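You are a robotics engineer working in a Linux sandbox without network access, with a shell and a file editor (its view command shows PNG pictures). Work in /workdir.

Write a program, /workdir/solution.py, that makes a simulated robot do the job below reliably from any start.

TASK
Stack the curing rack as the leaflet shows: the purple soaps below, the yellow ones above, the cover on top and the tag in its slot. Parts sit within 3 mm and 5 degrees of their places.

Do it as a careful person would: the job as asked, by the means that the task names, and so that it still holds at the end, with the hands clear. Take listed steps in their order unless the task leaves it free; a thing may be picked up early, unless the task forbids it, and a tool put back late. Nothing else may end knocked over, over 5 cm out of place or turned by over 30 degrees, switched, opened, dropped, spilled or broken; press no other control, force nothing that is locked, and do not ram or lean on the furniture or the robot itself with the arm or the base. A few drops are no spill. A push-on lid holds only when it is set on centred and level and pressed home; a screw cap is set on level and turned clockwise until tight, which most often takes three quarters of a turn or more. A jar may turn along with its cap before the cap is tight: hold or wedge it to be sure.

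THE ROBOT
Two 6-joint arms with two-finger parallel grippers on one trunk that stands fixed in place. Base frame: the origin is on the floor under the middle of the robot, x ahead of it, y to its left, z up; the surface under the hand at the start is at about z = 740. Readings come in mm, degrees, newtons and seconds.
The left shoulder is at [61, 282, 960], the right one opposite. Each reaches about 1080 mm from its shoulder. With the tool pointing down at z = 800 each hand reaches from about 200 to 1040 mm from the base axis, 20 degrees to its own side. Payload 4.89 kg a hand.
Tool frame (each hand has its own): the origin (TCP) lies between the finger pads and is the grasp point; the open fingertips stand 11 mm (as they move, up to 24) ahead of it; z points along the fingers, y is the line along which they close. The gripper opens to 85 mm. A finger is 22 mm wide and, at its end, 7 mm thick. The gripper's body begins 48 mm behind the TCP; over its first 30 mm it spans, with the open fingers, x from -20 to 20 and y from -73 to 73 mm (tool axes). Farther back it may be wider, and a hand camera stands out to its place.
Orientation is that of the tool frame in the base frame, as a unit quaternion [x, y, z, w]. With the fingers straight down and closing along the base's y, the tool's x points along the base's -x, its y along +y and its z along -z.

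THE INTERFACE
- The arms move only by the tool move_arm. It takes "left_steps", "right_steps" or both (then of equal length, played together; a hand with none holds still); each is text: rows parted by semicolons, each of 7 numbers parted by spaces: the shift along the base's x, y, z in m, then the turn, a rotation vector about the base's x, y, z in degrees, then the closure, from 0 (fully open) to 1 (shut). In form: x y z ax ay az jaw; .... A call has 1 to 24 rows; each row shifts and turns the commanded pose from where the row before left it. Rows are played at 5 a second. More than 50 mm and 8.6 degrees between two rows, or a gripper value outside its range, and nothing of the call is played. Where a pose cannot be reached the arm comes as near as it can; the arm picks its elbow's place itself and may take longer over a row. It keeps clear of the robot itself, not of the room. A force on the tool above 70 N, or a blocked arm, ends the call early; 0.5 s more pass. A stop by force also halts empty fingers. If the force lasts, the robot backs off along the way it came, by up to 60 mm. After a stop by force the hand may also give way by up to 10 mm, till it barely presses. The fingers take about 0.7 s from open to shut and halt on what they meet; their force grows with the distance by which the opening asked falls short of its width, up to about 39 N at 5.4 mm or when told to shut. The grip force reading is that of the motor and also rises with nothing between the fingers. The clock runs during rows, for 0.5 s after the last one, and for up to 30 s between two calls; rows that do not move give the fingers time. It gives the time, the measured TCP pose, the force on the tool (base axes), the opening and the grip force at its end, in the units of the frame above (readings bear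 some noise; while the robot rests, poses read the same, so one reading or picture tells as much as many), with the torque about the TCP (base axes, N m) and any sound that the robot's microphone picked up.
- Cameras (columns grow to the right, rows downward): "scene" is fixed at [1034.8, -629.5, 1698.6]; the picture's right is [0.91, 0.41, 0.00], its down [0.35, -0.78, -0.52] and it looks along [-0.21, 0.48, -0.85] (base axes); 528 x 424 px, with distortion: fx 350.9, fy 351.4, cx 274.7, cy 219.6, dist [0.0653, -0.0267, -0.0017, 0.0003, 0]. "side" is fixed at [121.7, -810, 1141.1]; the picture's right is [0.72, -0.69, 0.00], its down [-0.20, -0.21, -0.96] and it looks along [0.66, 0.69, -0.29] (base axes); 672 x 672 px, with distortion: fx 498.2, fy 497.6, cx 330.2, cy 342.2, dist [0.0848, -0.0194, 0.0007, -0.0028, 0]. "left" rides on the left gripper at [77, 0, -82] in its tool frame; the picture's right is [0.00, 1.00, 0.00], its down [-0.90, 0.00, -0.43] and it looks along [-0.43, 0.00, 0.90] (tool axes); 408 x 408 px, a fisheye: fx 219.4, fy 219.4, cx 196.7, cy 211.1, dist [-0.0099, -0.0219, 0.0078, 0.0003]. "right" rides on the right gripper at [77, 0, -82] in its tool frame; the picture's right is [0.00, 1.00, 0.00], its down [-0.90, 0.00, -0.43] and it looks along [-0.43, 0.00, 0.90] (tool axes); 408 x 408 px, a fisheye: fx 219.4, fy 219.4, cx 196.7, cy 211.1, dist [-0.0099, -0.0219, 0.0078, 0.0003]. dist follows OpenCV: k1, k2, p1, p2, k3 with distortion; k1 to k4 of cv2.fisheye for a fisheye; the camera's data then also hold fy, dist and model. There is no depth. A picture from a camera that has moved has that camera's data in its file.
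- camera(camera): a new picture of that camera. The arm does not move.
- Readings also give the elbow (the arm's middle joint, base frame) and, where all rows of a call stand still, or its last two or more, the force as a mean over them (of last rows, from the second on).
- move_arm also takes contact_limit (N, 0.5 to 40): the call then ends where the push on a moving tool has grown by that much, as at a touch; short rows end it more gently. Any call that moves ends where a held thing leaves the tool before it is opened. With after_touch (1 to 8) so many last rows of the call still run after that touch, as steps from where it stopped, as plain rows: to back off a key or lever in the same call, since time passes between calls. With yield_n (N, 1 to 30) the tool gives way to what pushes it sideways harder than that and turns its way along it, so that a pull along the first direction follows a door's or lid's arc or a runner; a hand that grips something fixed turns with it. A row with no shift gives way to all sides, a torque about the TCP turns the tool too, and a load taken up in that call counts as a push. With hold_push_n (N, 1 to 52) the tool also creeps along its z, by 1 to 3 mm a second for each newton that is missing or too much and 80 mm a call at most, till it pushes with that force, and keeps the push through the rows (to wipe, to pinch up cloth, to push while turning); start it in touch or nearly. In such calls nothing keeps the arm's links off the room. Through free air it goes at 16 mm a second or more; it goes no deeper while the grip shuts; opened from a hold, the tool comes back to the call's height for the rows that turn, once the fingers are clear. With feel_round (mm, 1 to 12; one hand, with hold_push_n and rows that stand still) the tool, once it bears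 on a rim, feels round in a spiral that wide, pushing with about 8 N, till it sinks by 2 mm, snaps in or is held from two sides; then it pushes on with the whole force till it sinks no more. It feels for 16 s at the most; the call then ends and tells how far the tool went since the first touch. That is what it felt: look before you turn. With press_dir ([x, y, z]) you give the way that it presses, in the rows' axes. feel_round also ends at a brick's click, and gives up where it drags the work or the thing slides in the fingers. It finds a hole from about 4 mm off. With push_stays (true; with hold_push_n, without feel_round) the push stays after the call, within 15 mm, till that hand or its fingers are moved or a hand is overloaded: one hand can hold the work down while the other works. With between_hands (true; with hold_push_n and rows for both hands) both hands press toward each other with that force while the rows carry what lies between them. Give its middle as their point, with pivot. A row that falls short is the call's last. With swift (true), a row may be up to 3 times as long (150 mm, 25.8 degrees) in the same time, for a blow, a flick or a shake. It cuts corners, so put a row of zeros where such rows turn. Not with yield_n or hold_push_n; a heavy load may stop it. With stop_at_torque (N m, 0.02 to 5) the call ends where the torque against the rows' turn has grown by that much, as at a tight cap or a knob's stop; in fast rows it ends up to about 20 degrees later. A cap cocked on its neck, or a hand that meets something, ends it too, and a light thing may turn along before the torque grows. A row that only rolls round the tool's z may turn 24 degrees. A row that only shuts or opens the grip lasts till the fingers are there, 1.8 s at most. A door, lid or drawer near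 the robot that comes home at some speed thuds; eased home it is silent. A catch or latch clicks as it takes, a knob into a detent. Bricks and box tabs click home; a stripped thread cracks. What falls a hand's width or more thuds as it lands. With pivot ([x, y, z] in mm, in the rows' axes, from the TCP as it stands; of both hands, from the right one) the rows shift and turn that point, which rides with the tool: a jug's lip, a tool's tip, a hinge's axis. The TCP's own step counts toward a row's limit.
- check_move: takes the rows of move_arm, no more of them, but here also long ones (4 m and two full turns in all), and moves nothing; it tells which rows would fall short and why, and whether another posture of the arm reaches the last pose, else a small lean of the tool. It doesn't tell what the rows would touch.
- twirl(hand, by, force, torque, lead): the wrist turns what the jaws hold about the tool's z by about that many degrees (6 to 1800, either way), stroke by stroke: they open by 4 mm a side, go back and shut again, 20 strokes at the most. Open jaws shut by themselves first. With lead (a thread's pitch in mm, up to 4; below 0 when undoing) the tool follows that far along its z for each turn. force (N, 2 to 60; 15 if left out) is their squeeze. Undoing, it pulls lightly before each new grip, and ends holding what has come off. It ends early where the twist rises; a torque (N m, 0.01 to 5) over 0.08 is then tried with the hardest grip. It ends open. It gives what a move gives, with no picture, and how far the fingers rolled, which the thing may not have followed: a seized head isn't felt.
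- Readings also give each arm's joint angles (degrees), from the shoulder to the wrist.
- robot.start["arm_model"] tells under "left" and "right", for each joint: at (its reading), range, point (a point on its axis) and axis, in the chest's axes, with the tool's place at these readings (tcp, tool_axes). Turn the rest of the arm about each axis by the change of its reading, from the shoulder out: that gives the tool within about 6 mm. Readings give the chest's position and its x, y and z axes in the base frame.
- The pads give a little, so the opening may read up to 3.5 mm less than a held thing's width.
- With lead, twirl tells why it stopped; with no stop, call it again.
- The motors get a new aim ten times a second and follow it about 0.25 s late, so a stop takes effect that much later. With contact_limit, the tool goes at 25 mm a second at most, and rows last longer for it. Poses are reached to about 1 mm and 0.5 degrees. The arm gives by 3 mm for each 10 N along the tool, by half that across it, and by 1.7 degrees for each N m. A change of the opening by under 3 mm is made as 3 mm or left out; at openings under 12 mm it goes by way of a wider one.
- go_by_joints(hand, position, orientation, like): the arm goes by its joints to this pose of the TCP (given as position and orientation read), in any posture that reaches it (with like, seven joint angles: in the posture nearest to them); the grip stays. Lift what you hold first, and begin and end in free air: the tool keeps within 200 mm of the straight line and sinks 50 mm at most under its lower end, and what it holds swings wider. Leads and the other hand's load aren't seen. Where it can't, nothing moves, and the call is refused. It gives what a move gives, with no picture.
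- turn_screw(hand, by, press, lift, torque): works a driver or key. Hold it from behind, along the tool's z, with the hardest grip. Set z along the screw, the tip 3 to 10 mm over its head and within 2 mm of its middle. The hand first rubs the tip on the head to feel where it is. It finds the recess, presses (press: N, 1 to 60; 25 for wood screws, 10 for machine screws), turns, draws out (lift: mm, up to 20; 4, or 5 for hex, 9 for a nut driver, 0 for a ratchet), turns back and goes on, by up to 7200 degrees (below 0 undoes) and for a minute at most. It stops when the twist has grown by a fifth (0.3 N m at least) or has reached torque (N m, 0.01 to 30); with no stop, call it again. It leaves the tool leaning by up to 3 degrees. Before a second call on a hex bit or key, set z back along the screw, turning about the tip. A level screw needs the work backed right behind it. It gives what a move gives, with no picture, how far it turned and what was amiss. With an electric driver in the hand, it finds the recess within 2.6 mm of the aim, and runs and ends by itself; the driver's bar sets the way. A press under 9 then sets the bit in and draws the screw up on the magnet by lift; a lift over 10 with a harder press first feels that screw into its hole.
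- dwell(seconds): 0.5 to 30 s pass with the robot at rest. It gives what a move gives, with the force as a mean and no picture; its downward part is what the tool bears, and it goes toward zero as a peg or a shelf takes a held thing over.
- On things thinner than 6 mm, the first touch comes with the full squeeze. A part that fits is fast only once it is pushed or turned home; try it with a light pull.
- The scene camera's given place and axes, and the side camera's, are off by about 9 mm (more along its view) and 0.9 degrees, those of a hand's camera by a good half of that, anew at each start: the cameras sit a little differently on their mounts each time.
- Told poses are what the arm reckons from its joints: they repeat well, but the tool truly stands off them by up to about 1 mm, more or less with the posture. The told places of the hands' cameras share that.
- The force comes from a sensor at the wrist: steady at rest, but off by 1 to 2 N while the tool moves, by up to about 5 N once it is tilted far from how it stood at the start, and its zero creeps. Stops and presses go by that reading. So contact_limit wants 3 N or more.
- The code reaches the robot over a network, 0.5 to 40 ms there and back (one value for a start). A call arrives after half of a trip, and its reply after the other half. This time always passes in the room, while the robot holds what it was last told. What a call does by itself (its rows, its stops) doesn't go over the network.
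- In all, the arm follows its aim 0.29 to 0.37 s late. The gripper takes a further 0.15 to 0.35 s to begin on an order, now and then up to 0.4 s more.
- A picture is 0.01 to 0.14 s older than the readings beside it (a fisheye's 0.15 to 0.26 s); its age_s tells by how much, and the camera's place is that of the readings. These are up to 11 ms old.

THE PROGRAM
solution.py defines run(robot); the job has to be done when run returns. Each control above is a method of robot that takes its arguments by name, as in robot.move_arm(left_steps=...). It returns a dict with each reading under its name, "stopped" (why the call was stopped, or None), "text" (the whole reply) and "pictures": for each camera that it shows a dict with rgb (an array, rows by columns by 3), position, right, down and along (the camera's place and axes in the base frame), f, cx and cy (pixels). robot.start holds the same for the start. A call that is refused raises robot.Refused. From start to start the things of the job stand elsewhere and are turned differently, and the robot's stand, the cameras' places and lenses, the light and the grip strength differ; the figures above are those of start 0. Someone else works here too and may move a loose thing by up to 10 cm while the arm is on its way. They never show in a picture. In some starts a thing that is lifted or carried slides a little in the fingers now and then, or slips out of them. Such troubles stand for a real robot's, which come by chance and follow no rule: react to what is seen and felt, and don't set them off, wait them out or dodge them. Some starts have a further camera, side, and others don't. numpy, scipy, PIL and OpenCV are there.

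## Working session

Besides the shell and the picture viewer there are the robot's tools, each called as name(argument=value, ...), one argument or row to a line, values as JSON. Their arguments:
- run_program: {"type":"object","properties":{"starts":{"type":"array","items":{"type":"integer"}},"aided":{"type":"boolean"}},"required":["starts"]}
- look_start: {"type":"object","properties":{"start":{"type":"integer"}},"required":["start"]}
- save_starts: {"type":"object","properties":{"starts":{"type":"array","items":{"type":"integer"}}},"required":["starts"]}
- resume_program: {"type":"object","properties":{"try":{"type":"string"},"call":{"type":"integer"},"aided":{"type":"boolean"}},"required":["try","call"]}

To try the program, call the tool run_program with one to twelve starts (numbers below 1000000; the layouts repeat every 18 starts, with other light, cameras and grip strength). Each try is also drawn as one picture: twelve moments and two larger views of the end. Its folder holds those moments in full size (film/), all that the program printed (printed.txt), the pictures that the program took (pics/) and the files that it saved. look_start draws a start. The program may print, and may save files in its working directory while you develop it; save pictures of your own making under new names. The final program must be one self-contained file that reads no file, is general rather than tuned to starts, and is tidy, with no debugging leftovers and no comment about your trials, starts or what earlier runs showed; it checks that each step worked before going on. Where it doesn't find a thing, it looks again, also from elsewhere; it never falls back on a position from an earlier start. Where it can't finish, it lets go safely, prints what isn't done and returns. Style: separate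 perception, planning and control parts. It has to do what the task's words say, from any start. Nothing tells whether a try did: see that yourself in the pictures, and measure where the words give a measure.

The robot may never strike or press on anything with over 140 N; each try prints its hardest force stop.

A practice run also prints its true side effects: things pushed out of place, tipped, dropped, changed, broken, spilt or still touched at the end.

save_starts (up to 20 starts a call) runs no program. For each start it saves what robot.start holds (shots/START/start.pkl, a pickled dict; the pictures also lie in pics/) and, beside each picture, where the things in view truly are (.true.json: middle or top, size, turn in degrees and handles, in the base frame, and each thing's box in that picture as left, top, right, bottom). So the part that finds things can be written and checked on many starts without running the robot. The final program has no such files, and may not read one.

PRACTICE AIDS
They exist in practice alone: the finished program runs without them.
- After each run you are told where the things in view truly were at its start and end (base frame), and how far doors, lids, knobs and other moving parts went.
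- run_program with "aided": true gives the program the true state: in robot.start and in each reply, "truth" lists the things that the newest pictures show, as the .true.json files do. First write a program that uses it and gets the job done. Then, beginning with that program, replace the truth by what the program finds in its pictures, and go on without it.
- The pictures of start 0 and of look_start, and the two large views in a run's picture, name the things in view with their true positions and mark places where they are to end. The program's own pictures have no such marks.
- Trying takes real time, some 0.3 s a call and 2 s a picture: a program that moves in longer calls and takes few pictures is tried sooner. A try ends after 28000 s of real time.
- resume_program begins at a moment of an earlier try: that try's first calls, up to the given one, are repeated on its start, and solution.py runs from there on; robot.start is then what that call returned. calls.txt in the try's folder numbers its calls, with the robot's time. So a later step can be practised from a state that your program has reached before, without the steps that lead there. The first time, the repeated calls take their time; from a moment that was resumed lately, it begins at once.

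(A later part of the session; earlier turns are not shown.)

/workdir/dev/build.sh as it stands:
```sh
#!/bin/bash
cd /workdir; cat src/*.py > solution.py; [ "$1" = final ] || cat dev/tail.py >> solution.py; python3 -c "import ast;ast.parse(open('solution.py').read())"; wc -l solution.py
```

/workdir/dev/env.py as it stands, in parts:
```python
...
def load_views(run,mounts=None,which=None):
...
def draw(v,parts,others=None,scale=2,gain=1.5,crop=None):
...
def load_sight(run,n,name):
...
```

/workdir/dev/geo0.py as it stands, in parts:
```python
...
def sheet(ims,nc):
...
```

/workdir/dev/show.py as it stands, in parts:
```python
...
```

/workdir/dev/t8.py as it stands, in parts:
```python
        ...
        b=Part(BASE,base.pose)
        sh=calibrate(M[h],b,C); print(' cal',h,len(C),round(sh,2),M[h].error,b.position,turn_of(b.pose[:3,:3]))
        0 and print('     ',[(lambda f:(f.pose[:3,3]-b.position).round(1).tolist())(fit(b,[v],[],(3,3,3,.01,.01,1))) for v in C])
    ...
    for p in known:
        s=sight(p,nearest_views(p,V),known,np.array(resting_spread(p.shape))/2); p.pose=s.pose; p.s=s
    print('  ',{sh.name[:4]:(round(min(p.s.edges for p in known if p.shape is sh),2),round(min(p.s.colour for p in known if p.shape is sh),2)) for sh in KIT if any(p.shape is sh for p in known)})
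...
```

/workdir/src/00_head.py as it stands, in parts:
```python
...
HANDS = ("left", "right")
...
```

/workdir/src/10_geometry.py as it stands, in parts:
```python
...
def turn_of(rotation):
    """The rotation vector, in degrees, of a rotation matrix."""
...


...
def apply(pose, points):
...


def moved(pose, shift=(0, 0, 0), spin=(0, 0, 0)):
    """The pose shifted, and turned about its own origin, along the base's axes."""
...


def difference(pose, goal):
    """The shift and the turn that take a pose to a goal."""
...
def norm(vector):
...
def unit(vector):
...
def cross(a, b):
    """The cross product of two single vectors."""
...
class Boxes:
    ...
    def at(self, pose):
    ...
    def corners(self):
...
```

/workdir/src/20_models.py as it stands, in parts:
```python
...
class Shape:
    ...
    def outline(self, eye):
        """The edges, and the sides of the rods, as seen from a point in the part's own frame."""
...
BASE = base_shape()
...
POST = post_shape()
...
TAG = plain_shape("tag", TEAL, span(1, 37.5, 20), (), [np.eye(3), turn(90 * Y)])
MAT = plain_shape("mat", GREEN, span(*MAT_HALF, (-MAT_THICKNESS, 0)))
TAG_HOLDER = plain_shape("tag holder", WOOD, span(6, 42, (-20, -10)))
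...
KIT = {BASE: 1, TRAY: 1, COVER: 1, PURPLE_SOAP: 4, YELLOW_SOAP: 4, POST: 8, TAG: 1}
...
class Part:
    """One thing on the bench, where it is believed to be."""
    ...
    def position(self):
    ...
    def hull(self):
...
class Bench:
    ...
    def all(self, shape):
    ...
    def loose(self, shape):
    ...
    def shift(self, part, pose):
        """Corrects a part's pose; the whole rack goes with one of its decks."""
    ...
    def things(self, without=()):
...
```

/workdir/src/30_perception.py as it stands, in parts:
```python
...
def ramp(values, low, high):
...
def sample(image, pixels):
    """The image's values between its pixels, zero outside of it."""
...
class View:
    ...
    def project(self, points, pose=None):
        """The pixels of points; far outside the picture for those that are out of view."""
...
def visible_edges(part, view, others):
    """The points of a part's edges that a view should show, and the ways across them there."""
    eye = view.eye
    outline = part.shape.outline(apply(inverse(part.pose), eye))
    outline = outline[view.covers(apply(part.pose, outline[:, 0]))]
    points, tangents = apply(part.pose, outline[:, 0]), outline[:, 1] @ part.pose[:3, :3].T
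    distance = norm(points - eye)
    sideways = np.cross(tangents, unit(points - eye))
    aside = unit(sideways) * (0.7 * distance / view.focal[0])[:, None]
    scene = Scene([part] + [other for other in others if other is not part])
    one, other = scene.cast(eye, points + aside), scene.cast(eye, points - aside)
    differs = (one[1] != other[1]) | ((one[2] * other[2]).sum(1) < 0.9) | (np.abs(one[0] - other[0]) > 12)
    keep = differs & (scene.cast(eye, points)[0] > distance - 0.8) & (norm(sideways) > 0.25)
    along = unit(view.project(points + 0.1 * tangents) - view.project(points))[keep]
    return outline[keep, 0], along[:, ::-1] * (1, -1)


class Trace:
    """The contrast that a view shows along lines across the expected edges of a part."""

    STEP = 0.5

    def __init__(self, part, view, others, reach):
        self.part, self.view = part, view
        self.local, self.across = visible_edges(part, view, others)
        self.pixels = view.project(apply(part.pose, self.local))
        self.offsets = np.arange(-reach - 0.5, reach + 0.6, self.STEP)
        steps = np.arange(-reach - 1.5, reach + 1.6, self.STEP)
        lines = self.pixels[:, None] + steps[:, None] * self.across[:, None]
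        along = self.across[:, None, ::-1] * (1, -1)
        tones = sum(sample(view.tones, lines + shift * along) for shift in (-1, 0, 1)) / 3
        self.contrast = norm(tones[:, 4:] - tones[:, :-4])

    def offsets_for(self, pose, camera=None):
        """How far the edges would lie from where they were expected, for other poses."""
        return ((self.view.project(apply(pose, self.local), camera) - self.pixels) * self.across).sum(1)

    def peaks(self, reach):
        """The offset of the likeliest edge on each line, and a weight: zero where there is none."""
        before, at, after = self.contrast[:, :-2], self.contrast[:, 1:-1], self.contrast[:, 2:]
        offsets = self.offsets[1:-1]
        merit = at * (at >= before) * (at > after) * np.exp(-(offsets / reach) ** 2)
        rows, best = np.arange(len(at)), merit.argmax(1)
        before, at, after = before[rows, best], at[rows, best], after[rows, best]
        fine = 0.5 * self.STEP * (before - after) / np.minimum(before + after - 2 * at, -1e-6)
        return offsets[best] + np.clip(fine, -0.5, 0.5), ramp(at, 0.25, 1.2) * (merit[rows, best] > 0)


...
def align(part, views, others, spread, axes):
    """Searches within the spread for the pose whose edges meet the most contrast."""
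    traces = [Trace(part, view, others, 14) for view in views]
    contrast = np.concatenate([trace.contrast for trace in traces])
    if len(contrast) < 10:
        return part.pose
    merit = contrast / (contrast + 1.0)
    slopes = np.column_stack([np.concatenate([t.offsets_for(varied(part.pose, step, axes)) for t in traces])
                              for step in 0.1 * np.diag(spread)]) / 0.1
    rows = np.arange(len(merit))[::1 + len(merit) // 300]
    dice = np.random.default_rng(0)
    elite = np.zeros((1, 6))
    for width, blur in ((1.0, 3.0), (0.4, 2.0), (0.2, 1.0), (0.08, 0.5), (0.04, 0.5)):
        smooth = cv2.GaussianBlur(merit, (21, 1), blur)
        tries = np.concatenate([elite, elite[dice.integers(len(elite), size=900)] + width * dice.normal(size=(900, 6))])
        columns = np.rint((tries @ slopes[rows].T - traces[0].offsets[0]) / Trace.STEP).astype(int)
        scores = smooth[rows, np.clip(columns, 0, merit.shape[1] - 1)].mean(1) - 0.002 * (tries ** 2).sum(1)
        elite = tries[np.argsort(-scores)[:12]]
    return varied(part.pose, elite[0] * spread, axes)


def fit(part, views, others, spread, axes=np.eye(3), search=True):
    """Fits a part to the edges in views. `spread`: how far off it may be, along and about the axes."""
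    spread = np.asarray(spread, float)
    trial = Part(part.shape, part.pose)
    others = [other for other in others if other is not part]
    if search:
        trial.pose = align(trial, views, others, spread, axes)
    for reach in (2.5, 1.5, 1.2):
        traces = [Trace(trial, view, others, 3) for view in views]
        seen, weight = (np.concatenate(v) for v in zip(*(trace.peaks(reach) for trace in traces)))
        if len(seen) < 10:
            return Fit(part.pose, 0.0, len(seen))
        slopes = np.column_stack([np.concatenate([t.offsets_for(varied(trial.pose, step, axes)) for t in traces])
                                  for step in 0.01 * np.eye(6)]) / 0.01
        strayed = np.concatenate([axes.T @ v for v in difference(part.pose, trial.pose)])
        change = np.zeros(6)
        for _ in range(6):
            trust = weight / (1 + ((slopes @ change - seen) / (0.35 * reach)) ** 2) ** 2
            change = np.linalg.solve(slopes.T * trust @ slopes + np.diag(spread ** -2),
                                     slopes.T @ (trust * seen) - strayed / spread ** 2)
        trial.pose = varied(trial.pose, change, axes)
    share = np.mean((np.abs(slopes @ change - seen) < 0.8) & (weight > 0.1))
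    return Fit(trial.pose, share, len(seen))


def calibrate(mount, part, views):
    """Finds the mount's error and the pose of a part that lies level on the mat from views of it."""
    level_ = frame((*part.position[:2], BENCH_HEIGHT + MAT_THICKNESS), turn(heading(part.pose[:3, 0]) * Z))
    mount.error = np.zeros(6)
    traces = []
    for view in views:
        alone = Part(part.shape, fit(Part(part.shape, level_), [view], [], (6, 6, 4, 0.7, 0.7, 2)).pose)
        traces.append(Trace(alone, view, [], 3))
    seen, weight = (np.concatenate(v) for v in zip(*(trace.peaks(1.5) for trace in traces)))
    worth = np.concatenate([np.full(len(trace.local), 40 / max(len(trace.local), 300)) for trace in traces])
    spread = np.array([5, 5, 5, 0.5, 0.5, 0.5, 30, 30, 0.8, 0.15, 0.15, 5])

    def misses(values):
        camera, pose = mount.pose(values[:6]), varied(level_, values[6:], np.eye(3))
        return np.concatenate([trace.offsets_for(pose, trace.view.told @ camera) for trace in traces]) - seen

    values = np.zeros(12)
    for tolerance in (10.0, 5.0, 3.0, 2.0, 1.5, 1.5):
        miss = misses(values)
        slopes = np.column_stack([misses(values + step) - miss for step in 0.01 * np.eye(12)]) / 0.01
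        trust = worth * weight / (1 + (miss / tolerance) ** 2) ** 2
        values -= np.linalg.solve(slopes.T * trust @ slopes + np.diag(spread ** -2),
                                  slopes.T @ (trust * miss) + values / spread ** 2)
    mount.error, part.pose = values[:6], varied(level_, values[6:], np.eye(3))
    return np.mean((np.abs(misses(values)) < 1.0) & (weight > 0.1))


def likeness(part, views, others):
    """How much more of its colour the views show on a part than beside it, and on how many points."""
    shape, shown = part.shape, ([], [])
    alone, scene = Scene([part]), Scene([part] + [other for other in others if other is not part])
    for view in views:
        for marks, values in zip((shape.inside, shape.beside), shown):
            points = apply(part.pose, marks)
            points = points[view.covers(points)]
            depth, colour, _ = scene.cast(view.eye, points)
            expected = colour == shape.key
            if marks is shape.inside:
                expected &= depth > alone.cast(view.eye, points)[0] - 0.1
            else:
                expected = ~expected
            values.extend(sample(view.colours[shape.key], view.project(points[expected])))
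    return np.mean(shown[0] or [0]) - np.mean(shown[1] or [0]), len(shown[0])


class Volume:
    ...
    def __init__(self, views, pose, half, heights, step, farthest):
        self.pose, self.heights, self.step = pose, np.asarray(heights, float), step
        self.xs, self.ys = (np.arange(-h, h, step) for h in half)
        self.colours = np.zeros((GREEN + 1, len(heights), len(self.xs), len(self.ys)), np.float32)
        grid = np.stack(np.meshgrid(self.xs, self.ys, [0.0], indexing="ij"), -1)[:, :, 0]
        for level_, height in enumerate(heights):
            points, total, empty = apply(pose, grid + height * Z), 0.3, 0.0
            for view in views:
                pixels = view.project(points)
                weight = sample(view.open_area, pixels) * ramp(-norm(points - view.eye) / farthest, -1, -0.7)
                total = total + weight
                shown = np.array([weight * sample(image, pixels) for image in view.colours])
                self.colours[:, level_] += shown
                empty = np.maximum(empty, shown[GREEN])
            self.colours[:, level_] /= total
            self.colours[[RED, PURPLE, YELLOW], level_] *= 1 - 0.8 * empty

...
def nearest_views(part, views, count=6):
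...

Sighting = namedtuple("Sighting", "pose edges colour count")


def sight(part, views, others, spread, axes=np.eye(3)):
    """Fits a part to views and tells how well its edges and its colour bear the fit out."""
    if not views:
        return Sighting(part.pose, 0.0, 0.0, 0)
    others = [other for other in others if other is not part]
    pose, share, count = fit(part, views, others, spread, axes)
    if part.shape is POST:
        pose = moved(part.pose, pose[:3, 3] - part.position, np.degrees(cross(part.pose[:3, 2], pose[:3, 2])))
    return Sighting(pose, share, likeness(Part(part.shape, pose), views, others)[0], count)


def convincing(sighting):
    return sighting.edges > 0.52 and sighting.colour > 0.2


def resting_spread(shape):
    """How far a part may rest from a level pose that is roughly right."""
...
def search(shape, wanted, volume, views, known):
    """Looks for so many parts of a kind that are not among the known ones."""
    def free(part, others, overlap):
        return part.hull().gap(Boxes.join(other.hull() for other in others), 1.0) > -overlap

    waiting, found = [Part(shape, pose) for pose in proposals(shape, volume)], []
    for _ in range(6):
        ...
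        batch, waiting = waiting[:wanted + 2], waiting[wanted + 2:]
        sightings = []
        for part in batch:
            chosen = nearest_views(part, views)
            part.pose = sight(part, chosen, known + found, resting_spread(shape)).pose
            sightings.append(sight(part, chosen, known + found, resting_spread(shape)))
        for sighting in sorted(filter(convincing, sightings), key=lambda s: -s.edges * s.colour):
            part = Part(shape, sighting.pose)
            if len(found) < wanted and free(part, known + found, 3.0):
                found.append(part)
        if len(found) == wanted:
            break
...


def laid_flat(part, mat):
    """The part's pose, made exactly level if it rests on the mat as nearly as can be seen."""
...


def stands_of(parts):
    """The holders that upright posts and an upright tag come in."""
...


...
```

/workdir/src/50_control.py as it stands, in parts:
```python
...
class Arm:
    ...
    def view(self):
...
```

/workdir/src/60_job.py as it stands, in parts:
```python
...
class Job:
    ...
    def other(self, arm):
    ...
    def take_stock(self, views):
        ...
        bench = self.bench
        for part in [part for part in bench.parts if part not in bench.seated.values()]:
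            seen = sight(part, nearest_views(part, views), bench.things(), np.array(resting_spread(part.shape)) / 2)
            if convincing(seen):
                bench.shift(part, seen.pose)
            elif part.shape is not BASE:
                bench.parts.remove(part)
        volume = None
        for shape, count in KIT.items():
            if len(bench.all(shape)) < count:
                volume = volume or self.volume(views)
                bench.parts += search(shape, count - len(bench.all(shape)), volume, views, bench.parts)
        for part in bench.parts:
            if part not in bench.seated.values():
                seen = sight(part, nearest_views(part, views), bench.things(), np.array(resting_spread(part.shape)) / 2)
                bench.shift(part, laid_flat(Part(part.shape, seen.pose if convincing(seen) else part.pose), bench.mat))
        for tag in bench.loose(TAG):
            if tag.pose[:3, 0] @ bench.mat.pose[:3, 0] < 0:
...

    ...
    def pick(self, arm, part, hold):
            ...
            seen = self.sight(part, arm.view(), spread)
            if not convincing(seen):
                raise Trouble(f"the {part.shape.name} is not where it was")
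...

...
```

View /workdir/tmp/a.png

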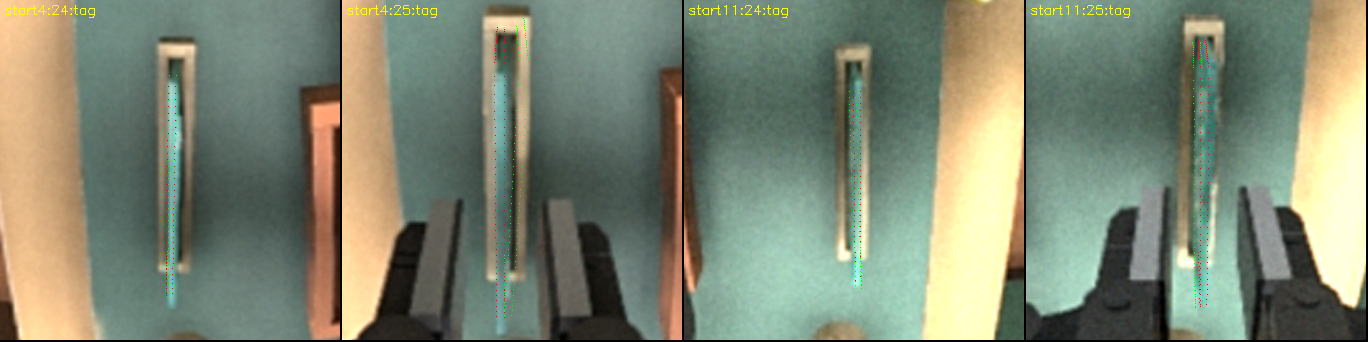

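```bash
cd /workdir && python3 - <<'EOF'
p='src/30_perception.py'; s=open(p).read()
s=s.replace('''    """The points of a part's edges that a view should show, and the ways across them there."""''','''    """The points of a part's edges that a view should show, the ways across them in the picture,
    and whether the part's tell-tale colour begins there (1), ends there (-1) or neither (0)."""''')
s=s.replace('''    along = unit(view.project(points + 0.1 * tangents) - view.project(points))[keep]
    return outline[keep, 0], along[:, ::-1] * (1, -1)
''','''    pixels = view.project(points)
    across = unit(view.project(points + 0.1 * tangents) - pixels)[:, ::-1] * (1, -1)
    across *= np.sign((across * (view.project(points + aside) - pixels)).sum(1))[:, None]
    begins = (one[1] == part.shape.key).astype(int) - (other[1] == part.shape.key)
    return outline[keep, 0], across[keep], begins[keep]
''')
s=s.replace("self.local, self.across = visible_edges(part, view, others)","self.local, self.across, begins = visible_edges(part, view, others)")
s=s.replace('''        self.contrast = norm(tones[:, 4:] - tones[:, :-4])
''','''        self.contrast = norm(tones[:, 4:] - tones[:, :-4])
        lines, colour = lines[:, 2:-2], view.colours[part.shape.key]
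        step = sample(colour, lines + 2 * self.across[:, None]) - sample(colour, lines - 2 * self.across[:, None])
        self.support = np.where(begins[:, None] != 0, 0.2 + 0.8 * ramp(begins[:, None] * step, 0.05, 0.4), 1.0)
''')
s=s.replace('''        merit = at * (at >= before) * (at > after) * np.exp(-(offsets / reach) ** 2)
''','''        merit = self.support[:, 1:-1] * at * (at >= before) * (at > after) * np.exp(-(offsets / reach) ** 2)
''').replace('''        return offsets[best] + np.clip(fine, -0.5, 0.5), ramp(at, 0.25, 1.2) * (merit[rows, best] > 0)''','''        weight = ramp(at, 0.25, 1.2) * self.support[rows, best + 1] * (merit[rows, best] > 0)
        return offsets[best] + np.clip(fine, -0.5, 0.5), weight''')
s=s.replace('''    merit = contrast / (contrast + 1.0)
''','''    merit = np.concatenate([trace.support for trace in traces]) * contrast / (contrast + 1.0)
''')
i=s.index("    pose, share, count = fit(part, views, others, spread, axes)"); j=s.index("def convincing")
s=s[:i]+'''    sightings = []
    for search_ in (False, True):
        pose, share, count = fit(part, views, others, spread, axes, search_)
        if part.shape is POST:
            pose = moved(part.pose, pose[:3, 3] - part.position, np.degrees(cross(part.pose[:3, 2], pose[:3, 2])))
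        sightings.append(Sighting(pose, share, likeness(Part(part.shape, pose), views, others)[0], count))
    return max(sightings, key=lambda sighting: sighting.edges + sighting.colour / 2)


'''+s[j:]
open(p,'w').write(s)
EOF
sed -i 's/loc,_=visible_edges(\(.*\))$/loc=visible_edges(\1)[0]/' dev/env.py dev/show.py
cat > dev/t11.py <<'EOF'
exec(open('dev/env.py').read())
ims=[]
for run in ('008_start4','008_start11'):
    for n in (24,25):
        v,p0,p1,oth,d=load_sight(run,n,'tag'); r=sight(p0,[v],oth,d['spread']); print(run,n,r[1:],difference(p0.pose,r.pose))
    V,M=load_views(run)
    for h in HANDS: M[h].error=[w for w in V if w.hand==h][-1].d['mount']
    M['left'].error=np.array({'008_start4':[1.11,-1.01,6.2,-.25,.11,-.32],'008_start11':[2.29,1.36,12.95,.54,.24,.02]}[run]); M['right'].error=np.array({'008_start4':[9.02,1.07,2.43,.12,.26,-.63],'008_start11':[-2.94,7,-6.23,.08,.13,.63]}[run])
    W=nearest_views(p0,V[:24],10); oth=[o for o in oth if o.shape is not TAG_HOLDER]
    for it in range(2):
        r=sight(p0,W,oth+stands_of([p0]),(3,3,4,1,2,2)); p0.pose=r.pose; print(r[1:],p0.position,turn_of(p0.pose[:3,:3]))
    W.sort(key=lambda w:-abs(unit(w.eye-p0.position)@p0.pose[:3,0]))
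    ims+=[draw(w,[p0],oth+stands_of([p0]),scale=4,crop=(p0.position,42)) for w in W[:4]]
cv2.imwrite('tmp/a.png',g.sheet(ims,4))
EOF
python3 dev/t11.py | sed 's/np.float..//g;s/array//g'
```

```text
008_start4 24 ((0.7191011235955056), (0.67282814), 89) (([ 0.32, -0.09,  0.01]), ([-0.  ,  0.01,  0.34]))
008_start4 25 ((0.5384615384615384), (0.59309256), 117) (([ 0.19,  0.14, -0.  ]), ([-0.  ,  0.01, -0.24]))
((0.5275181723779855), (0.6235466), 963) [621.85 -14.82 763.99] [ 0.25  1.96 -0.32]
((0.529045643153527), (0.6256732), 964) [621.86 -14.81 763.67] [ 0.22  1.41 -0.32]
008_start11 24 ((0.6388888888888888), (0.35076335), 72) (([0.08, 0.  , 0.  ]), ([-0.  ,  0.  , -0.51]))
008_start11 25 ((0.40707964601769914), (0.47849536), 113) (([0.33, 0.06, 0.  ]), ([-0.  ,  0.01, -0.48]))
((0.6666666666666666), (0.8010134), 1020) [725.41  34.63 769.6 ] [-2.05  3.43  1.02]
((0.6513222331047992), (0.80102587), 1021) [725.36  34.71 770.17] [-1.8   4.28  0.92]
```

View /workdir/tmp/a.png

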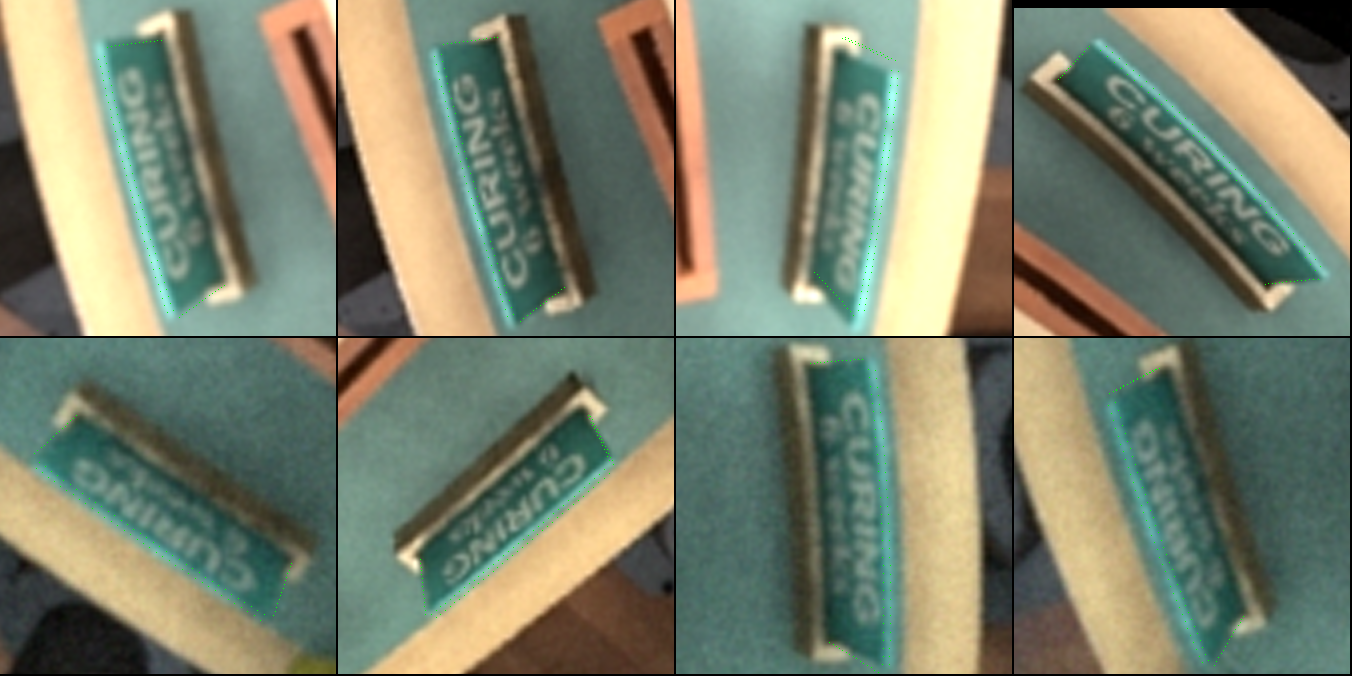

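```bash
cd /workdir && python3 - <<'EOF'
p='src/30_perception.py'; s=open(p).read()
s=s.replace('''    STEP = 0.5

    def __init__(self, part, view, others, reach):''','''    STEP = 0.5
    WORTH = 40

    def __init__(self, part, view, others, reach):''')
s=s.replace('''        self.pixels = view.project(apply(part.pose, self.local))
''','''        self.pixels = view.project(apply(part.pose, self.local))
        self.worth = np.full(len(self.local), self.WORTH / max(len(self.local), 100))
''').replace('''    """The contrast that a view shows along lines across the expected edges of a part."""''','''    """The contrast that a view shows along lines across the expected edges of a part.

    Neighbouring lines err alike, so all of a view's lines together count as WORTH at the most.
    """''')
s=s.replace("            trust = weight / (1 + ((slopes @ change - seen)","            trust = worth * weight / (1 + ((slopes @ change - seen)")
s=s.replace('''        change = np.zeros(6)
        for _ in range(6):''','''        change, worth = np.zeros(6), np.concatenate([trace.worth for trace in traces])
        for _ in range(6):''')
s=s.replace("worth = np.concatenate([np.full(len(trace.local), 40 / max(len(trace.local), 300)) for trace in traces])","worth = np.concatenate([trace.worth for trace in traces])")
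s=s.replace('''def convincing(sighting):
    return sighting.edges > 0.52 and sighting.colour > 0.2
''','')
s=s.replace('''Sighting = namedtuple("Sighting", "pose edges colour count")
''','''class Sighting(namedtuple("Sighting", "shape pose edges colour count")):
    """A fitted pose, and how well the part's edges and its colour bear it out."""

    @property
    def merit(self):
        return self.edges + self.colour / 2

    @property
    def convincing(self):
        return self.edges > (0.3 if self.shape is TAG else 0.52) and self.colour > 0.2
''')
s=s.replace('''    """Fits a part to views and tells how well its edges and its colour bear the fit out."""
''','''    """Fits a part to views, from where it is believed to be and by a wider search, and keeps the better."""
''')
s=s.replace("Sighting(part.pose, 0.0, 0.0, 0)","Sighting(part.shape, part.pose, 0.0, 0.0, 0)")
s=s.replace('''        sightings.append(Sighting(pose, share, likeness(Part(part.shape, pose), views, others)[0], count))
    return max(sightings, key=lambda sighting: sighting.edges + sighting.colour / 2)
''','''        sightings.append(Sighting(part.shape, pose, share, likeness(Part(part.shape, pose), views, others), count))
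    return max(sightings, key=lambda sighting: sighting.merit)
''')
s=s.replace("return np.mean(shown[0] or [0]) - np.mean(shown[1] or [0]), len(shown[0])","return np.mean(shown[0] or [0]) - np.mean(shown[1] or [0])").replace("on a part than beside it, and on how many points.","on a part than beside it.")
s=s.replace("sorted(filter(convincing, sightings), key=lambda s: -s.edges * s.colour)","sorted((s for s in sightings if s.convincing), key=lambda s: -s.merit)")
i=s.index("def laid_flat("); j=s.index("def stands_of(")
s=s[:i]+'''def sight_at_rest(part, views, others, mat):
    """Fits a loose part; it is taken to lie level on the mat unless the views speak against that."""
    views, others = nearest_views(part, views), [other for other in others if other is not part]
    free = sight(part, views, others, np.array(resting_spread(part.shape)) / 2)
    axis = free.pose[:3, np.abs(free.pose[2, :3]).argmax()]
    level_ = moved(free.pose, spin=np.degrees(cross(axis * np.sign(axis[2]), Z)))
    level_ = moved(level_, (mat.position[2] - part.shape.hull.at(level_).corners()[:, 2].min()) * Z)
    flat = sight(Part(part.shape, level_), views, others, (2, 2, 0.1, 0.02, 0.02, 2))
    return flat if flat.merit > free.merit - (0.2 if part.shape is TAG else 0.06) else free


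'''+s[j:]
s=s.replace("\n\n\n\n","\n\n\n")
open(p,'w').write(s)
p='src/60_job.py'; s=open(p).read()
s=s.replace("not convincing(seen)","not seen.convincing")
i=s.index("        for part in [part for part in bench.parts if part not in"); j=s.index("        for tag in bench.loose(TAG)")
s=s[:i]+'''        for part in [part for part in bench.parts if part not in bench.seated.values()]:
            seen = sight_at_rest(part, views, bench.things(), bench.mat)
            if seen.convincing:
                bench.shift(part, seen.pose)
            elif part.shape is not BASE:
                bench.parts.remove(part)
        volume, new = None, []
        for shape, count in KIT.items():
            if len(bench.all(shape)) < count:
                volume = volume or self.volume(views)
                new += search(shape, count - len(bench.all(shape)), volume, views, bench.parts)
                bench.parts += [part for part in new if part.shape is shape]
        for part in new:
            part.pose = sight_at_rest(part, views, bench.things() + stands_of(new), bench.mat).pose
'''+s[j:]
open(p,'w').write(s)
p='dev/t8.py'; s=open(p).read()
s=s.replace("s=sight(p,nearest_views(p,V),known,np.array(resting_spread(p.shape))/2)","s=sight_at_rest(p,V,known+stands_of(known),Part(MAT,mat))").replace("            print(' cal'","0 and print(' cal'")
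open(p,'w').write(s)
EOF
(python3 dev/t8.py 0 1 2 > tmp/o1 2>&1 &) ; python3 dev/t8.py 4 11 13 >tmp/o2 2>&1; sleep 8; cat tmp/o1 tmp/o2 | sed 's/np.float..//g;s/array//g' | grep -v "^ vol\|^ cal"; dev/build.sh
```

```text
0 mat [4.43 4.14] -0.5 1.6
   base 1 / 1 15.9;   tray 1 / 1 19.1;   cover 1 / 1 22.3;   purple soap 4 / 4 27.2;   yellow soap 4 / 4 30.1;   post 8 / 8 34.0;   tag 1 / 1 35.4;
   {'base': ((0.8), (0.91)), 'tray': ((0.84), (0.87)), 'cove': ((0.81), (0.97)), 'purp': ((0.68), (0.9)), 'yell': ((0.7), (0.72)), 'post': ((0.73), (0.91)), 'tag': ((0.72), (0.47))}
   err [-0.29  1.55 -0.17] [0.65 0.81 0.89] [('tray', ([130. , 293.9,   0. ]), ([ 0.,  0., 12.])), ('cover', ([ 140.6, -338.6,   -4.8]), ([ 2.2, -0.2, -2.7])), ('tag', ([-128.9,    2.5,   20. ]), ([-0. ,  0. ,  0.3]))]
1 mat [-6.  3.] 3.0 1.9
   base 1 / 1 15.5;   tray 1 / 1 18.4;   cover 1 / 1 21.8;   purple soap 4 / 4 24.3;   yellow soap 4 / 4 26.8;   post 8 / 8 30.7;   tag 1 / 1 32.1;
   {'base': ((0.77), (0.88)), 'tray': ((0.85), (0.83)), 'cove': ((0.79), (0.98)), 'purp': ((0.65), (0.88)), 'yell': ((0.67), (0.71)), 'post': ((0.73), (0.9)), 'tag': ((0.66), (0.57))}
   err [-0.8  -0.5  -0.01] [0.9  0.64 0.02] [('tray', ([103.7, 294.8,  -0. ]), ([  -0. ,   -0. , -179.9])), ('cover', ([ 102.2, -295.6,   -0. ]), ([-0.,  0., -0.])), ('tag', ([-130.1,   -1. ,   20. ]), ([-0. ,  0. ,  0.1]))]
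2 mat [4.12 1.67] 0.2 1.8
   base 1 / 1 13.6;   tray 1 / 1 16.3;   cover 1 / 1 19.3;   purple soap 4 / 4 21.6;   yellow soap 4 / 4 26.1;   post 8 / 8 29.9;   tag 1 / 1 31.1;
   {'base': ((0.82), (0.89)), 'tray': ((0.78), (0.81)), 'cove': ((0.78), (0.96)), 'purp': ((0.67), (0.76)), 'yell': ((0.75), (0.49)), 'post': ((0.65), (0.81)), 'tag': ((0.68), (0.7))}
   err [ 0.11 -0.68 -0.29] [1.12 0.8  1.49] [('tray', ([129.3, 324.2,  -0. ]), ([-0. , -0. ,  1.4])), ('cover', ([ 133. , -295.4,   -0. ]), ([-0. ,  0. , -3.8])), ('tag', ([-129.8,   -1. ,   20. ]), ([ 0. ,  0. , -0.3]))]
4 mat [4. 7.] -1.5 1.6
   base 1 / 1 15.3;   tray 1 / 1 18.7;   cover 1 / 1 21.9;   purple soap 4 / 4 26.8;   yellow soap 4 / 4 31.8;   post 8 / 8 35.9;   tag 1 / 1 37.8;
   {'base': ((0.59), (0.85)), 'tray': ((0.82), (0.82)), 'cove': ((0.75), (0.98)), 'purp': ((0.68), (0.91)), 'yell': ((0.71), (0.73)), 'post': ((0.61), (0.85)), 'tag': ((0.65), (0.43))}
   err [ 0.19  0.38 -0.15] [1.37 1.14 0.89] [('tray', ([165.8, 372.8,  -0. ]), ([ 0. , -0. , 34.1])), ('cover', ([ 127.1, -335.6,   -4.8]), ([ 2.1, -0.6, -5.4])), ('tag', ([-130.2,    0.7,   20. ]), ([ 0. ,  0. , -0.2]))]
11 mat [12. 11.] 0.0 1.5
   base 1 / 1 15.6;   tray 1 / 1 19.0;   cover 1 / 1 22.7;   purple soap 4 / 4 25.4;   yellow soap 4 / 4 30.9;   post 8 / 8 35.0;   tag 1 / 1 36.4;
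   {'base': ((0.75), (0.89)), 'tray': ((0.62), (0.72)), 'cove': ((0.82), (0.98)), 'purp': ((0.61), (0.88)), 'yell': ((0.72), (0.72)), 'post': ((0.61), (0.86)), 'tag': ((0.53), (0.45))}
   err [ 0.34 -0.55 -0.31] [0.73 1.21 1.61] [('tray', ([180.8, 354.8,   1.3]), ([ 3. ,  3. , 99.3])), ('cover', ([ 104.2, -295.9,   -0. ]), ([-0., -0., -0.])), ('tag', ([-128.5,    0.2,   20. ]), ([-0.,  0.,  0.]))]
13 mat [3.58 6.77] 0.1 1.6
   base 1 / 1 15.6;   tray 1 / 1 19.0;   cover 1 / 1 26.6;   purple soap 4 / 4 29.3;   yellow soap 4 / 4 31.7;   post 8 / 8 35.4;   tag 1 / 1 36.9;
   {'base': ((0.87), (0.93)), 'tray': ((0.86), (0.89)), 'cove': ((0.77), (0.97)), 'purp': ((0.58), (0.88)), 'yell': ((0.64), (0.71)), 'post': ((0.73), (0.9)), 'tag': ((0.65), (0.62))}
   err [ 0.24 -1.33 -0.04] [0.89 1.65 2.05] [('tray', ([104.5, 293.8,   0. ]), ([-0., -0., -0.])), ('cover', ([ 103.7, -296.6,    0. ]), ([-0.,  0., -0.])), ('tag', ([-128.9,   -1.3,   20. ]), ([0., 0., 0.]))]
1583 solution.py
```

run_program(
  starts=[4,11],
)

```text
start 4: the program ran to its end; ended at 857 s after 361 calls; force stops 0; side effects: wj rack soap13 is still touched; picture: runs/009_start4/film.png
truly, at the start (base frame, mm): curing rack base middle [738.0, -21.0, 766.0], turned -82.0 degrees; fresh lavender soap middle [594.0, 353.0, 762.0], turned 177.0 degrees; rack post middle [630.0, 80.0, 795.0], turned -90.0 degrees; fresh lavender soap middle [718.0, 225.0, 778.0], turned -92.0 degrees; rack post middle [630.0, 135.0, 795.0], turned -90.0 degrees; fresh lavender soap middle [718.0, 285.0, 778.0], turned -89.0 degrees; rack post middle [630.0, 190.0, 795.0], turned -90.0 degrees; fresh lavender soap middle [718.0, 345.0, 778.0], turned -93.0 degrees; rack post middle [630.0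, 245.0, 795.0], turned -90.0 degrees; fresh lemongrass soap middle [718.0, -195.0, 778.0], turned -87.0 degrees; rack post middle [630.0, -110.0, 795.0], turned -90.0 degrees; fresh lemongrass soap middle [719.0, -242.0, 762.0], turned 170.0 degrees; rack post middle [630.0, -165.0, 795.0], turned -90.0 degrees; fresh lemongrass soap middle [718.0, -315.0, 778.0], turned -89.0 degrees; rack post middle [630.0, -220.0, 795.0], turned -90.0 degrees; fresh lemongrass soap middle [667.0, -407.0, 762.0], turned -72.0 degrees
truly, at the end (base frame, mm): curing rack base middle [738.0, -21.0, 766.0], turned -82.0 degrees; fresh lavender soap middle [748.0, -92.0, 800.0], turned 98.0 degrees; rack post middle [668.0, 88.0, 818.0], turned -97.0 degrees; fresh lavender soap middle [727.0, 50.0, 800.0], turned -82.0 degrees; rack post middle [775.0, 103.0, 818.0], turned -66.0 degrees; fresh lavender soap middle [741.0, -45.0, 800.0], turned -82.0 degrees; rack post middle [630.0, 190.0, 795.0], turned -90.0 degrees; fresh lavender soap middle [735.0, 3.0, 800.0], turned -82.0 degrees; rack post middle [630.0, 245.0, 795.0], turned -90.0 degrees; fresh lemongrass soap middle [742.0, -46.0, 894.0], turned -81.0 degrees; rack post middle [809.0, -131.0, 818.0], turned -97.0 degrees; fresh lemongrass soap middle [719.0, -242.0, 762.0], turned 170.0 degrees; rack post middle [702.0, -145.0, 818.0], turned -97.0 degrees; fresh lemongrass soap middle [748.0, -93.0, 894.0], turned -82.0 degrees; rack post middle [630.0, -220.0, 795.0], turned -90.0 degrees; fresh lemongrass soap middle [730.0, 49.0, 931.0], turned -81.0 degrees
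0.83 n148 [ 0.25 -0.27 -0.01] [-0.    0.    0.02]
   insert [0. 0. 0.] height -1.6 [-0.8  0.4 -0.4] [ 0.41 -0.27 -1.59]
     v79 tray: e0.81 c0.89 n702 [ 0.18 -0.3  -1.44] [-0.11 -0.03 -0.03]
   placed 1.5 0.1 [array([ 0.2, -0.3, -1.4]), array([-0.1, -0. , -0. ])]
move yellow soap [ 720. -314.  778.] yellow soap 1 right 26.0 [ 0. -0. -1.] [ 0. -0. -1.]
     v80 yellow soap: e0.93 c0.87 n113 [-0.76  0.06  0.01] [-0.   -0.01 -0.52]
     v81 yellow soap: e0.89 c0.88 n151 [1.32 0.12 0.05] [-0.    0.02  0.38]
     v82 yellow soap: e0.70 c0.84 n119 [0.32 0.12 1.23] [ 0.03 -0.65  0.05]
     v82 tray: e0.64 c0.89 n719 [ 0.84  0.2  -0.06] [-0.    0.    0.05]
     v83 yellow soap: e0.69 c0.83 n118 [0.18 0.07 0.56] [ 0.01 -0.08  0.02]
     v83 tray: e0.61 c0.88 n716 [-0.15 -0.03 -0.08] [-0.    0.    0.03]
   insert [0. 0. 0.] height -1.8 [-0.5  0.9 -1.7] [-0.24  0.46 -1.85]
     v84 yellow soap: e0.81 c0.85 n126 [ 0.15  0.64 -0.3 ] [-0.35 -0.07 -0.11]
   placed 0.7 0.4 [array([ 0.1,  0.6, -0.3]), array([-0.4, -0.1, -0.1])]
move yellow soap [ 719. -196.  776.] yellow soap 2 right 80.0 [ 0.02  0.23 -0.97] [-0.04  0.26 -0.97]
     v85 yellow soap: e0.61 c0.79 n138 [ 1.8   1.3  -0.05] [ 0.02 -0.   -2.28]
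     v86 yellow soap: e0.62 c0.82 n136 [-0.7   1.4   0.02] [-0.01  0.01 -0.27]
     v87 yellow soap: e0.36 c0.85 n148 [-1.02 -0.01  0.06] [-0.   -0.45 -0.01]
     v87 yellow soap: e0.65 c0.84 n148 [-1.78  0.    0.59] [-0.01 -2.63  0.01]
     v87 tray: e0.56 c0.72 n251 [ 0.24  0.37 -0.07] [ 0.    0.   -0.13]
     v88 yellow soap: e0.53 c0.87 n102 [-0.25  0.02  0.08] [-0.01  0.41 -0.  ]
     v88 tray: e0.62 c0.88 n294 [-0.14  0.36 -0.17] [-0.    0.   -0.05]
   insert [0. 0. 0.] height 3.4 [-0.6  1.5  0.2] [0.12 0.34 3.39]
   insert [1. 0. 0.] height 3.3 [-0.7  1.6  1.1] [1.22 0.64 3.29]
   insert [-0.8  0.6  0. ] height -1.5 [0.1 2.3 0.6] [-1.18  1.14 -1.51]
     v89 yellow soap: e0.75 c0.87 n133 [-0.4  -0.99 -2.41] [ 0.   -0.41  0.14]
   placed 2.6 0.4 [array([-0.4, -1. , -2.4]), array([ 0. , -0.4,  0.1])]
move yellow soap [ 669. -406.  762.] yellow soap 4 right 80.0 [ 0.53  0.47 -0.71] [-0.1   0.7  -0.71]
     v90 yellow soap: e0.56 c0.80 n190 [-0.82 -1.77 -0.06] [-0.02 -0.01  0.21]
     v91 yellow soap: e0.52 c0.82 n190 [ 0.04 -0.04  0.05] [ 0.02 -0.04 -0.28]
     v92 yellow soap: e0.47 c0.76 n143 [-0.8  -0.04 -0.29] [-0.   -0.6  -0.01]
     v92 yellow soap: e0.49 c0.76 n143 [-1.05  0.   -0.09] [-0.   -0.71  0.  ]
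not done: the yellow soap can't be made out in the hand

start 11: the program ran to its end; ended at 286 s after 128 calls; force stops 0; side effects: wj rack tag is still touched; picture: runs/009_start11/film.png
truly, at the start (base frame, mm): curing rack base middle [854.0, 35.0, 766.0], turned -90.0 degrees; fresh lavender soap middle [797.0, 241.0, 762.0], turned 178.0 degrees; rack post middle [730.0, 130.0, 795.0], turned -90.0 degrees; fresh lavender soap middle [705.0, 394.0, 762.0], turned 163.0 degrees; rack post middle [730.0, 185.0, 795.0], turned -90.0 degrees; fresh lavender soap middle [805.0, 363.0, 762.0], turned 178.0 degrees; rack post middle [730.0, 240.0, 795.0], turned -90.0 degrees; fresh lavender soap middle [820.0, 461.0, 762.0], turned 104.0 degrees; rack post middle [730.0, 295.0, 795.0], turned -90.0 degrees; fresh lemongrass soap middle [706.0, -316.0, 762.0], turned 173.0 degrees; rack post middle [730.0, -60.0, 795.0], turned -90.0 degrees; fresh lemongrass soap middle [754.0, -384.0, 762.0], turned -92.0 degrees; rack post middle [730.0, -115.0, 795.0], turned -90.0 degrees; fresh lemongrass soap middle [818.0, -265.0, 778.0], turned -89.0 degrees; rack post middle [730.0, -170.0, 795.0], turned -90.0 degrees; fresh lemongrass soap middle [685.0, -73.0, 761.0], turned -180.0 degrees
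truly, at the end (base frame, mm): curing rack base middle [854.0, 35.0, 766.0], turned -90.0 degrees; fresh lavender soap middle [797.0, 241.0, 762.0], turned 178.0 degrees; rack post middle [730.0, 130.0, 795.0], turned -90.0 degrees; fresh lavender soap middle [705.0, 394.0, 762.0], turned 163.0 degrees; rack post middle [730.0, 185.0, 795.0], turned -90.0 degrees; fresh lavender soap middle [805.0, 363.0, 762.0], turned 178.0 degrees; rack post middle [730.0, 240.0, 795.0], turned -90.0 degrees; fresh lavender soap middle [820.0, 461.0, 762.0], turned 104.0 degrees; rack post middle [730.0, 295.0, 795.0], turned -90.0 degrees; fresh lemongrass soap middle [706.0, -316.0, 762.0], turned 173.0 degrees; rack post middle [730.0, -60.0, 795.0], turned -90.0 degrees; fresh lemongrass soap middle [754.0, -384.0, 762.0], turned -92.0 degrees; rack post middle [730.0, -115.0, 795.0], turned -90.0 degrees; fresh lemongrass soap middle [818.0, -265.0, 778.0], turned -89.0 degrees; rack post middle [730.0, -170.0, 795.0], turned -90.0 degrees; fresh lemongrass soap middle [685.0, -73.0, 761.0], turned -180.0 degrees
calibrated left True [ 2.54  0.62 12.54  0.37  0.16 -0.01]
calibrated right True [-3.47  6.84 -6.23  0.05  0.28  0.6 ]
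stock {'base': 1, 'tray': 1, 'cover': 1, 'purple soap': 4, 'yellow soap': 4, 'post': 8, 'tag': 1}
move tag [726.  35. 769.] tag right 2.0 [-0. -0. -1.] [ 0.  0. -1.]
     v24 tag: e0.93 c0.71 n87 [ 0.7  -0.01  0.  ] [-0.    0.    0.44]
     v25 tag: e0.78 c0.73 n114 [-0.58  0.    0.01] [ 0.   -0.01 -0.49]
     v26 tag: e0.13 c0.67 n76 [-0.01  0.01  0.  ] [-0.01 -0.   -0.  ]
     v26 tag: e0.37 c0.79 n68 [-4.72 -0.07 -0.02] [-0.01 -0.83 -0.06]
     v26 base: e0.84 c0.96 n639 [ 0.52  0.1  -0.04] [ 0.   0.  -0.1]
     v27 tag: e0.34 c0.96 n70 [-0.05 -0.02  0.  ] [-0.02  0.05 -0.02]
     v27 base: e0.81 c0.92 n585 [-0.27  0.03 -0.1 ] [0.   0.   0.01]
   insert [0. 0. 0.] height 13.6 [-0.4 -0.8  0.8] [-0.45 -0.45 13.6 ]
   insert [1. 0. 0.] height 13.5 [ 0.6 -0.7  0.8] [ 0.55 -0.35 13.5 ]
   insert [-0.8  0.6  0. ] height 13.5 [ 0.  -0.3  0.3] [-0.65  0.95 13.5 ]
   insert [ 0.3 -1.   0. ] height 13.7 [ 0.1 -0.6  0.8] [-0.05 -1.25 13.7 ]
   insert [0.3 1.  0. ] height 13.7 [ 0.4 -0.9  0.3] [ 0.55  0.95 13.7 ]
   insert [-0.8 -0.6  0. ] height 13.5 [ 0.6 -0.7  1.5] [-0.55 -0.55 13.5 ]
   insert [2. 0. 0.] height 14.8 [ 0.2 -0.6  0.9] [ 2.75  0.45 14.8 ]
   insert [-1.4  1.4  0. ] height 13.4 [-0.1 -0.7  0.4] [-1.45  1.15 13.4 ]
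   insert [-0. -2.  0.] height 13.6 [ 0.4 -0.6  0.9] [-0.05 -1.55 13.6 ]
   insert [1.4 1.4 0. ] height 14.7 [ 0.5 -0.3  0.6] [ 1.35  1.75 14.7 ]
   insert [-2.  0.  0.] height 14.9 [ 0.5 -0.6  0.6] [-2.35  0.15 14.9 ]
   insert [ 1.4 -1.4  0. ] height 14.8 [ 0.1 -0.1  1.3] [ 1.35 -1.95 14.8 ]
   insert [0. 2. 0.] height 13.6 [ 0.3 -0.4  0.4] [-0.05  2.45 13.6 ]
   insert [-1.4 -1.4  0. ] height 13.6 [ 0.2 -0.3  0.9] [-1.15 -2.35 13.6 ]
not done: the tag does not go in
```

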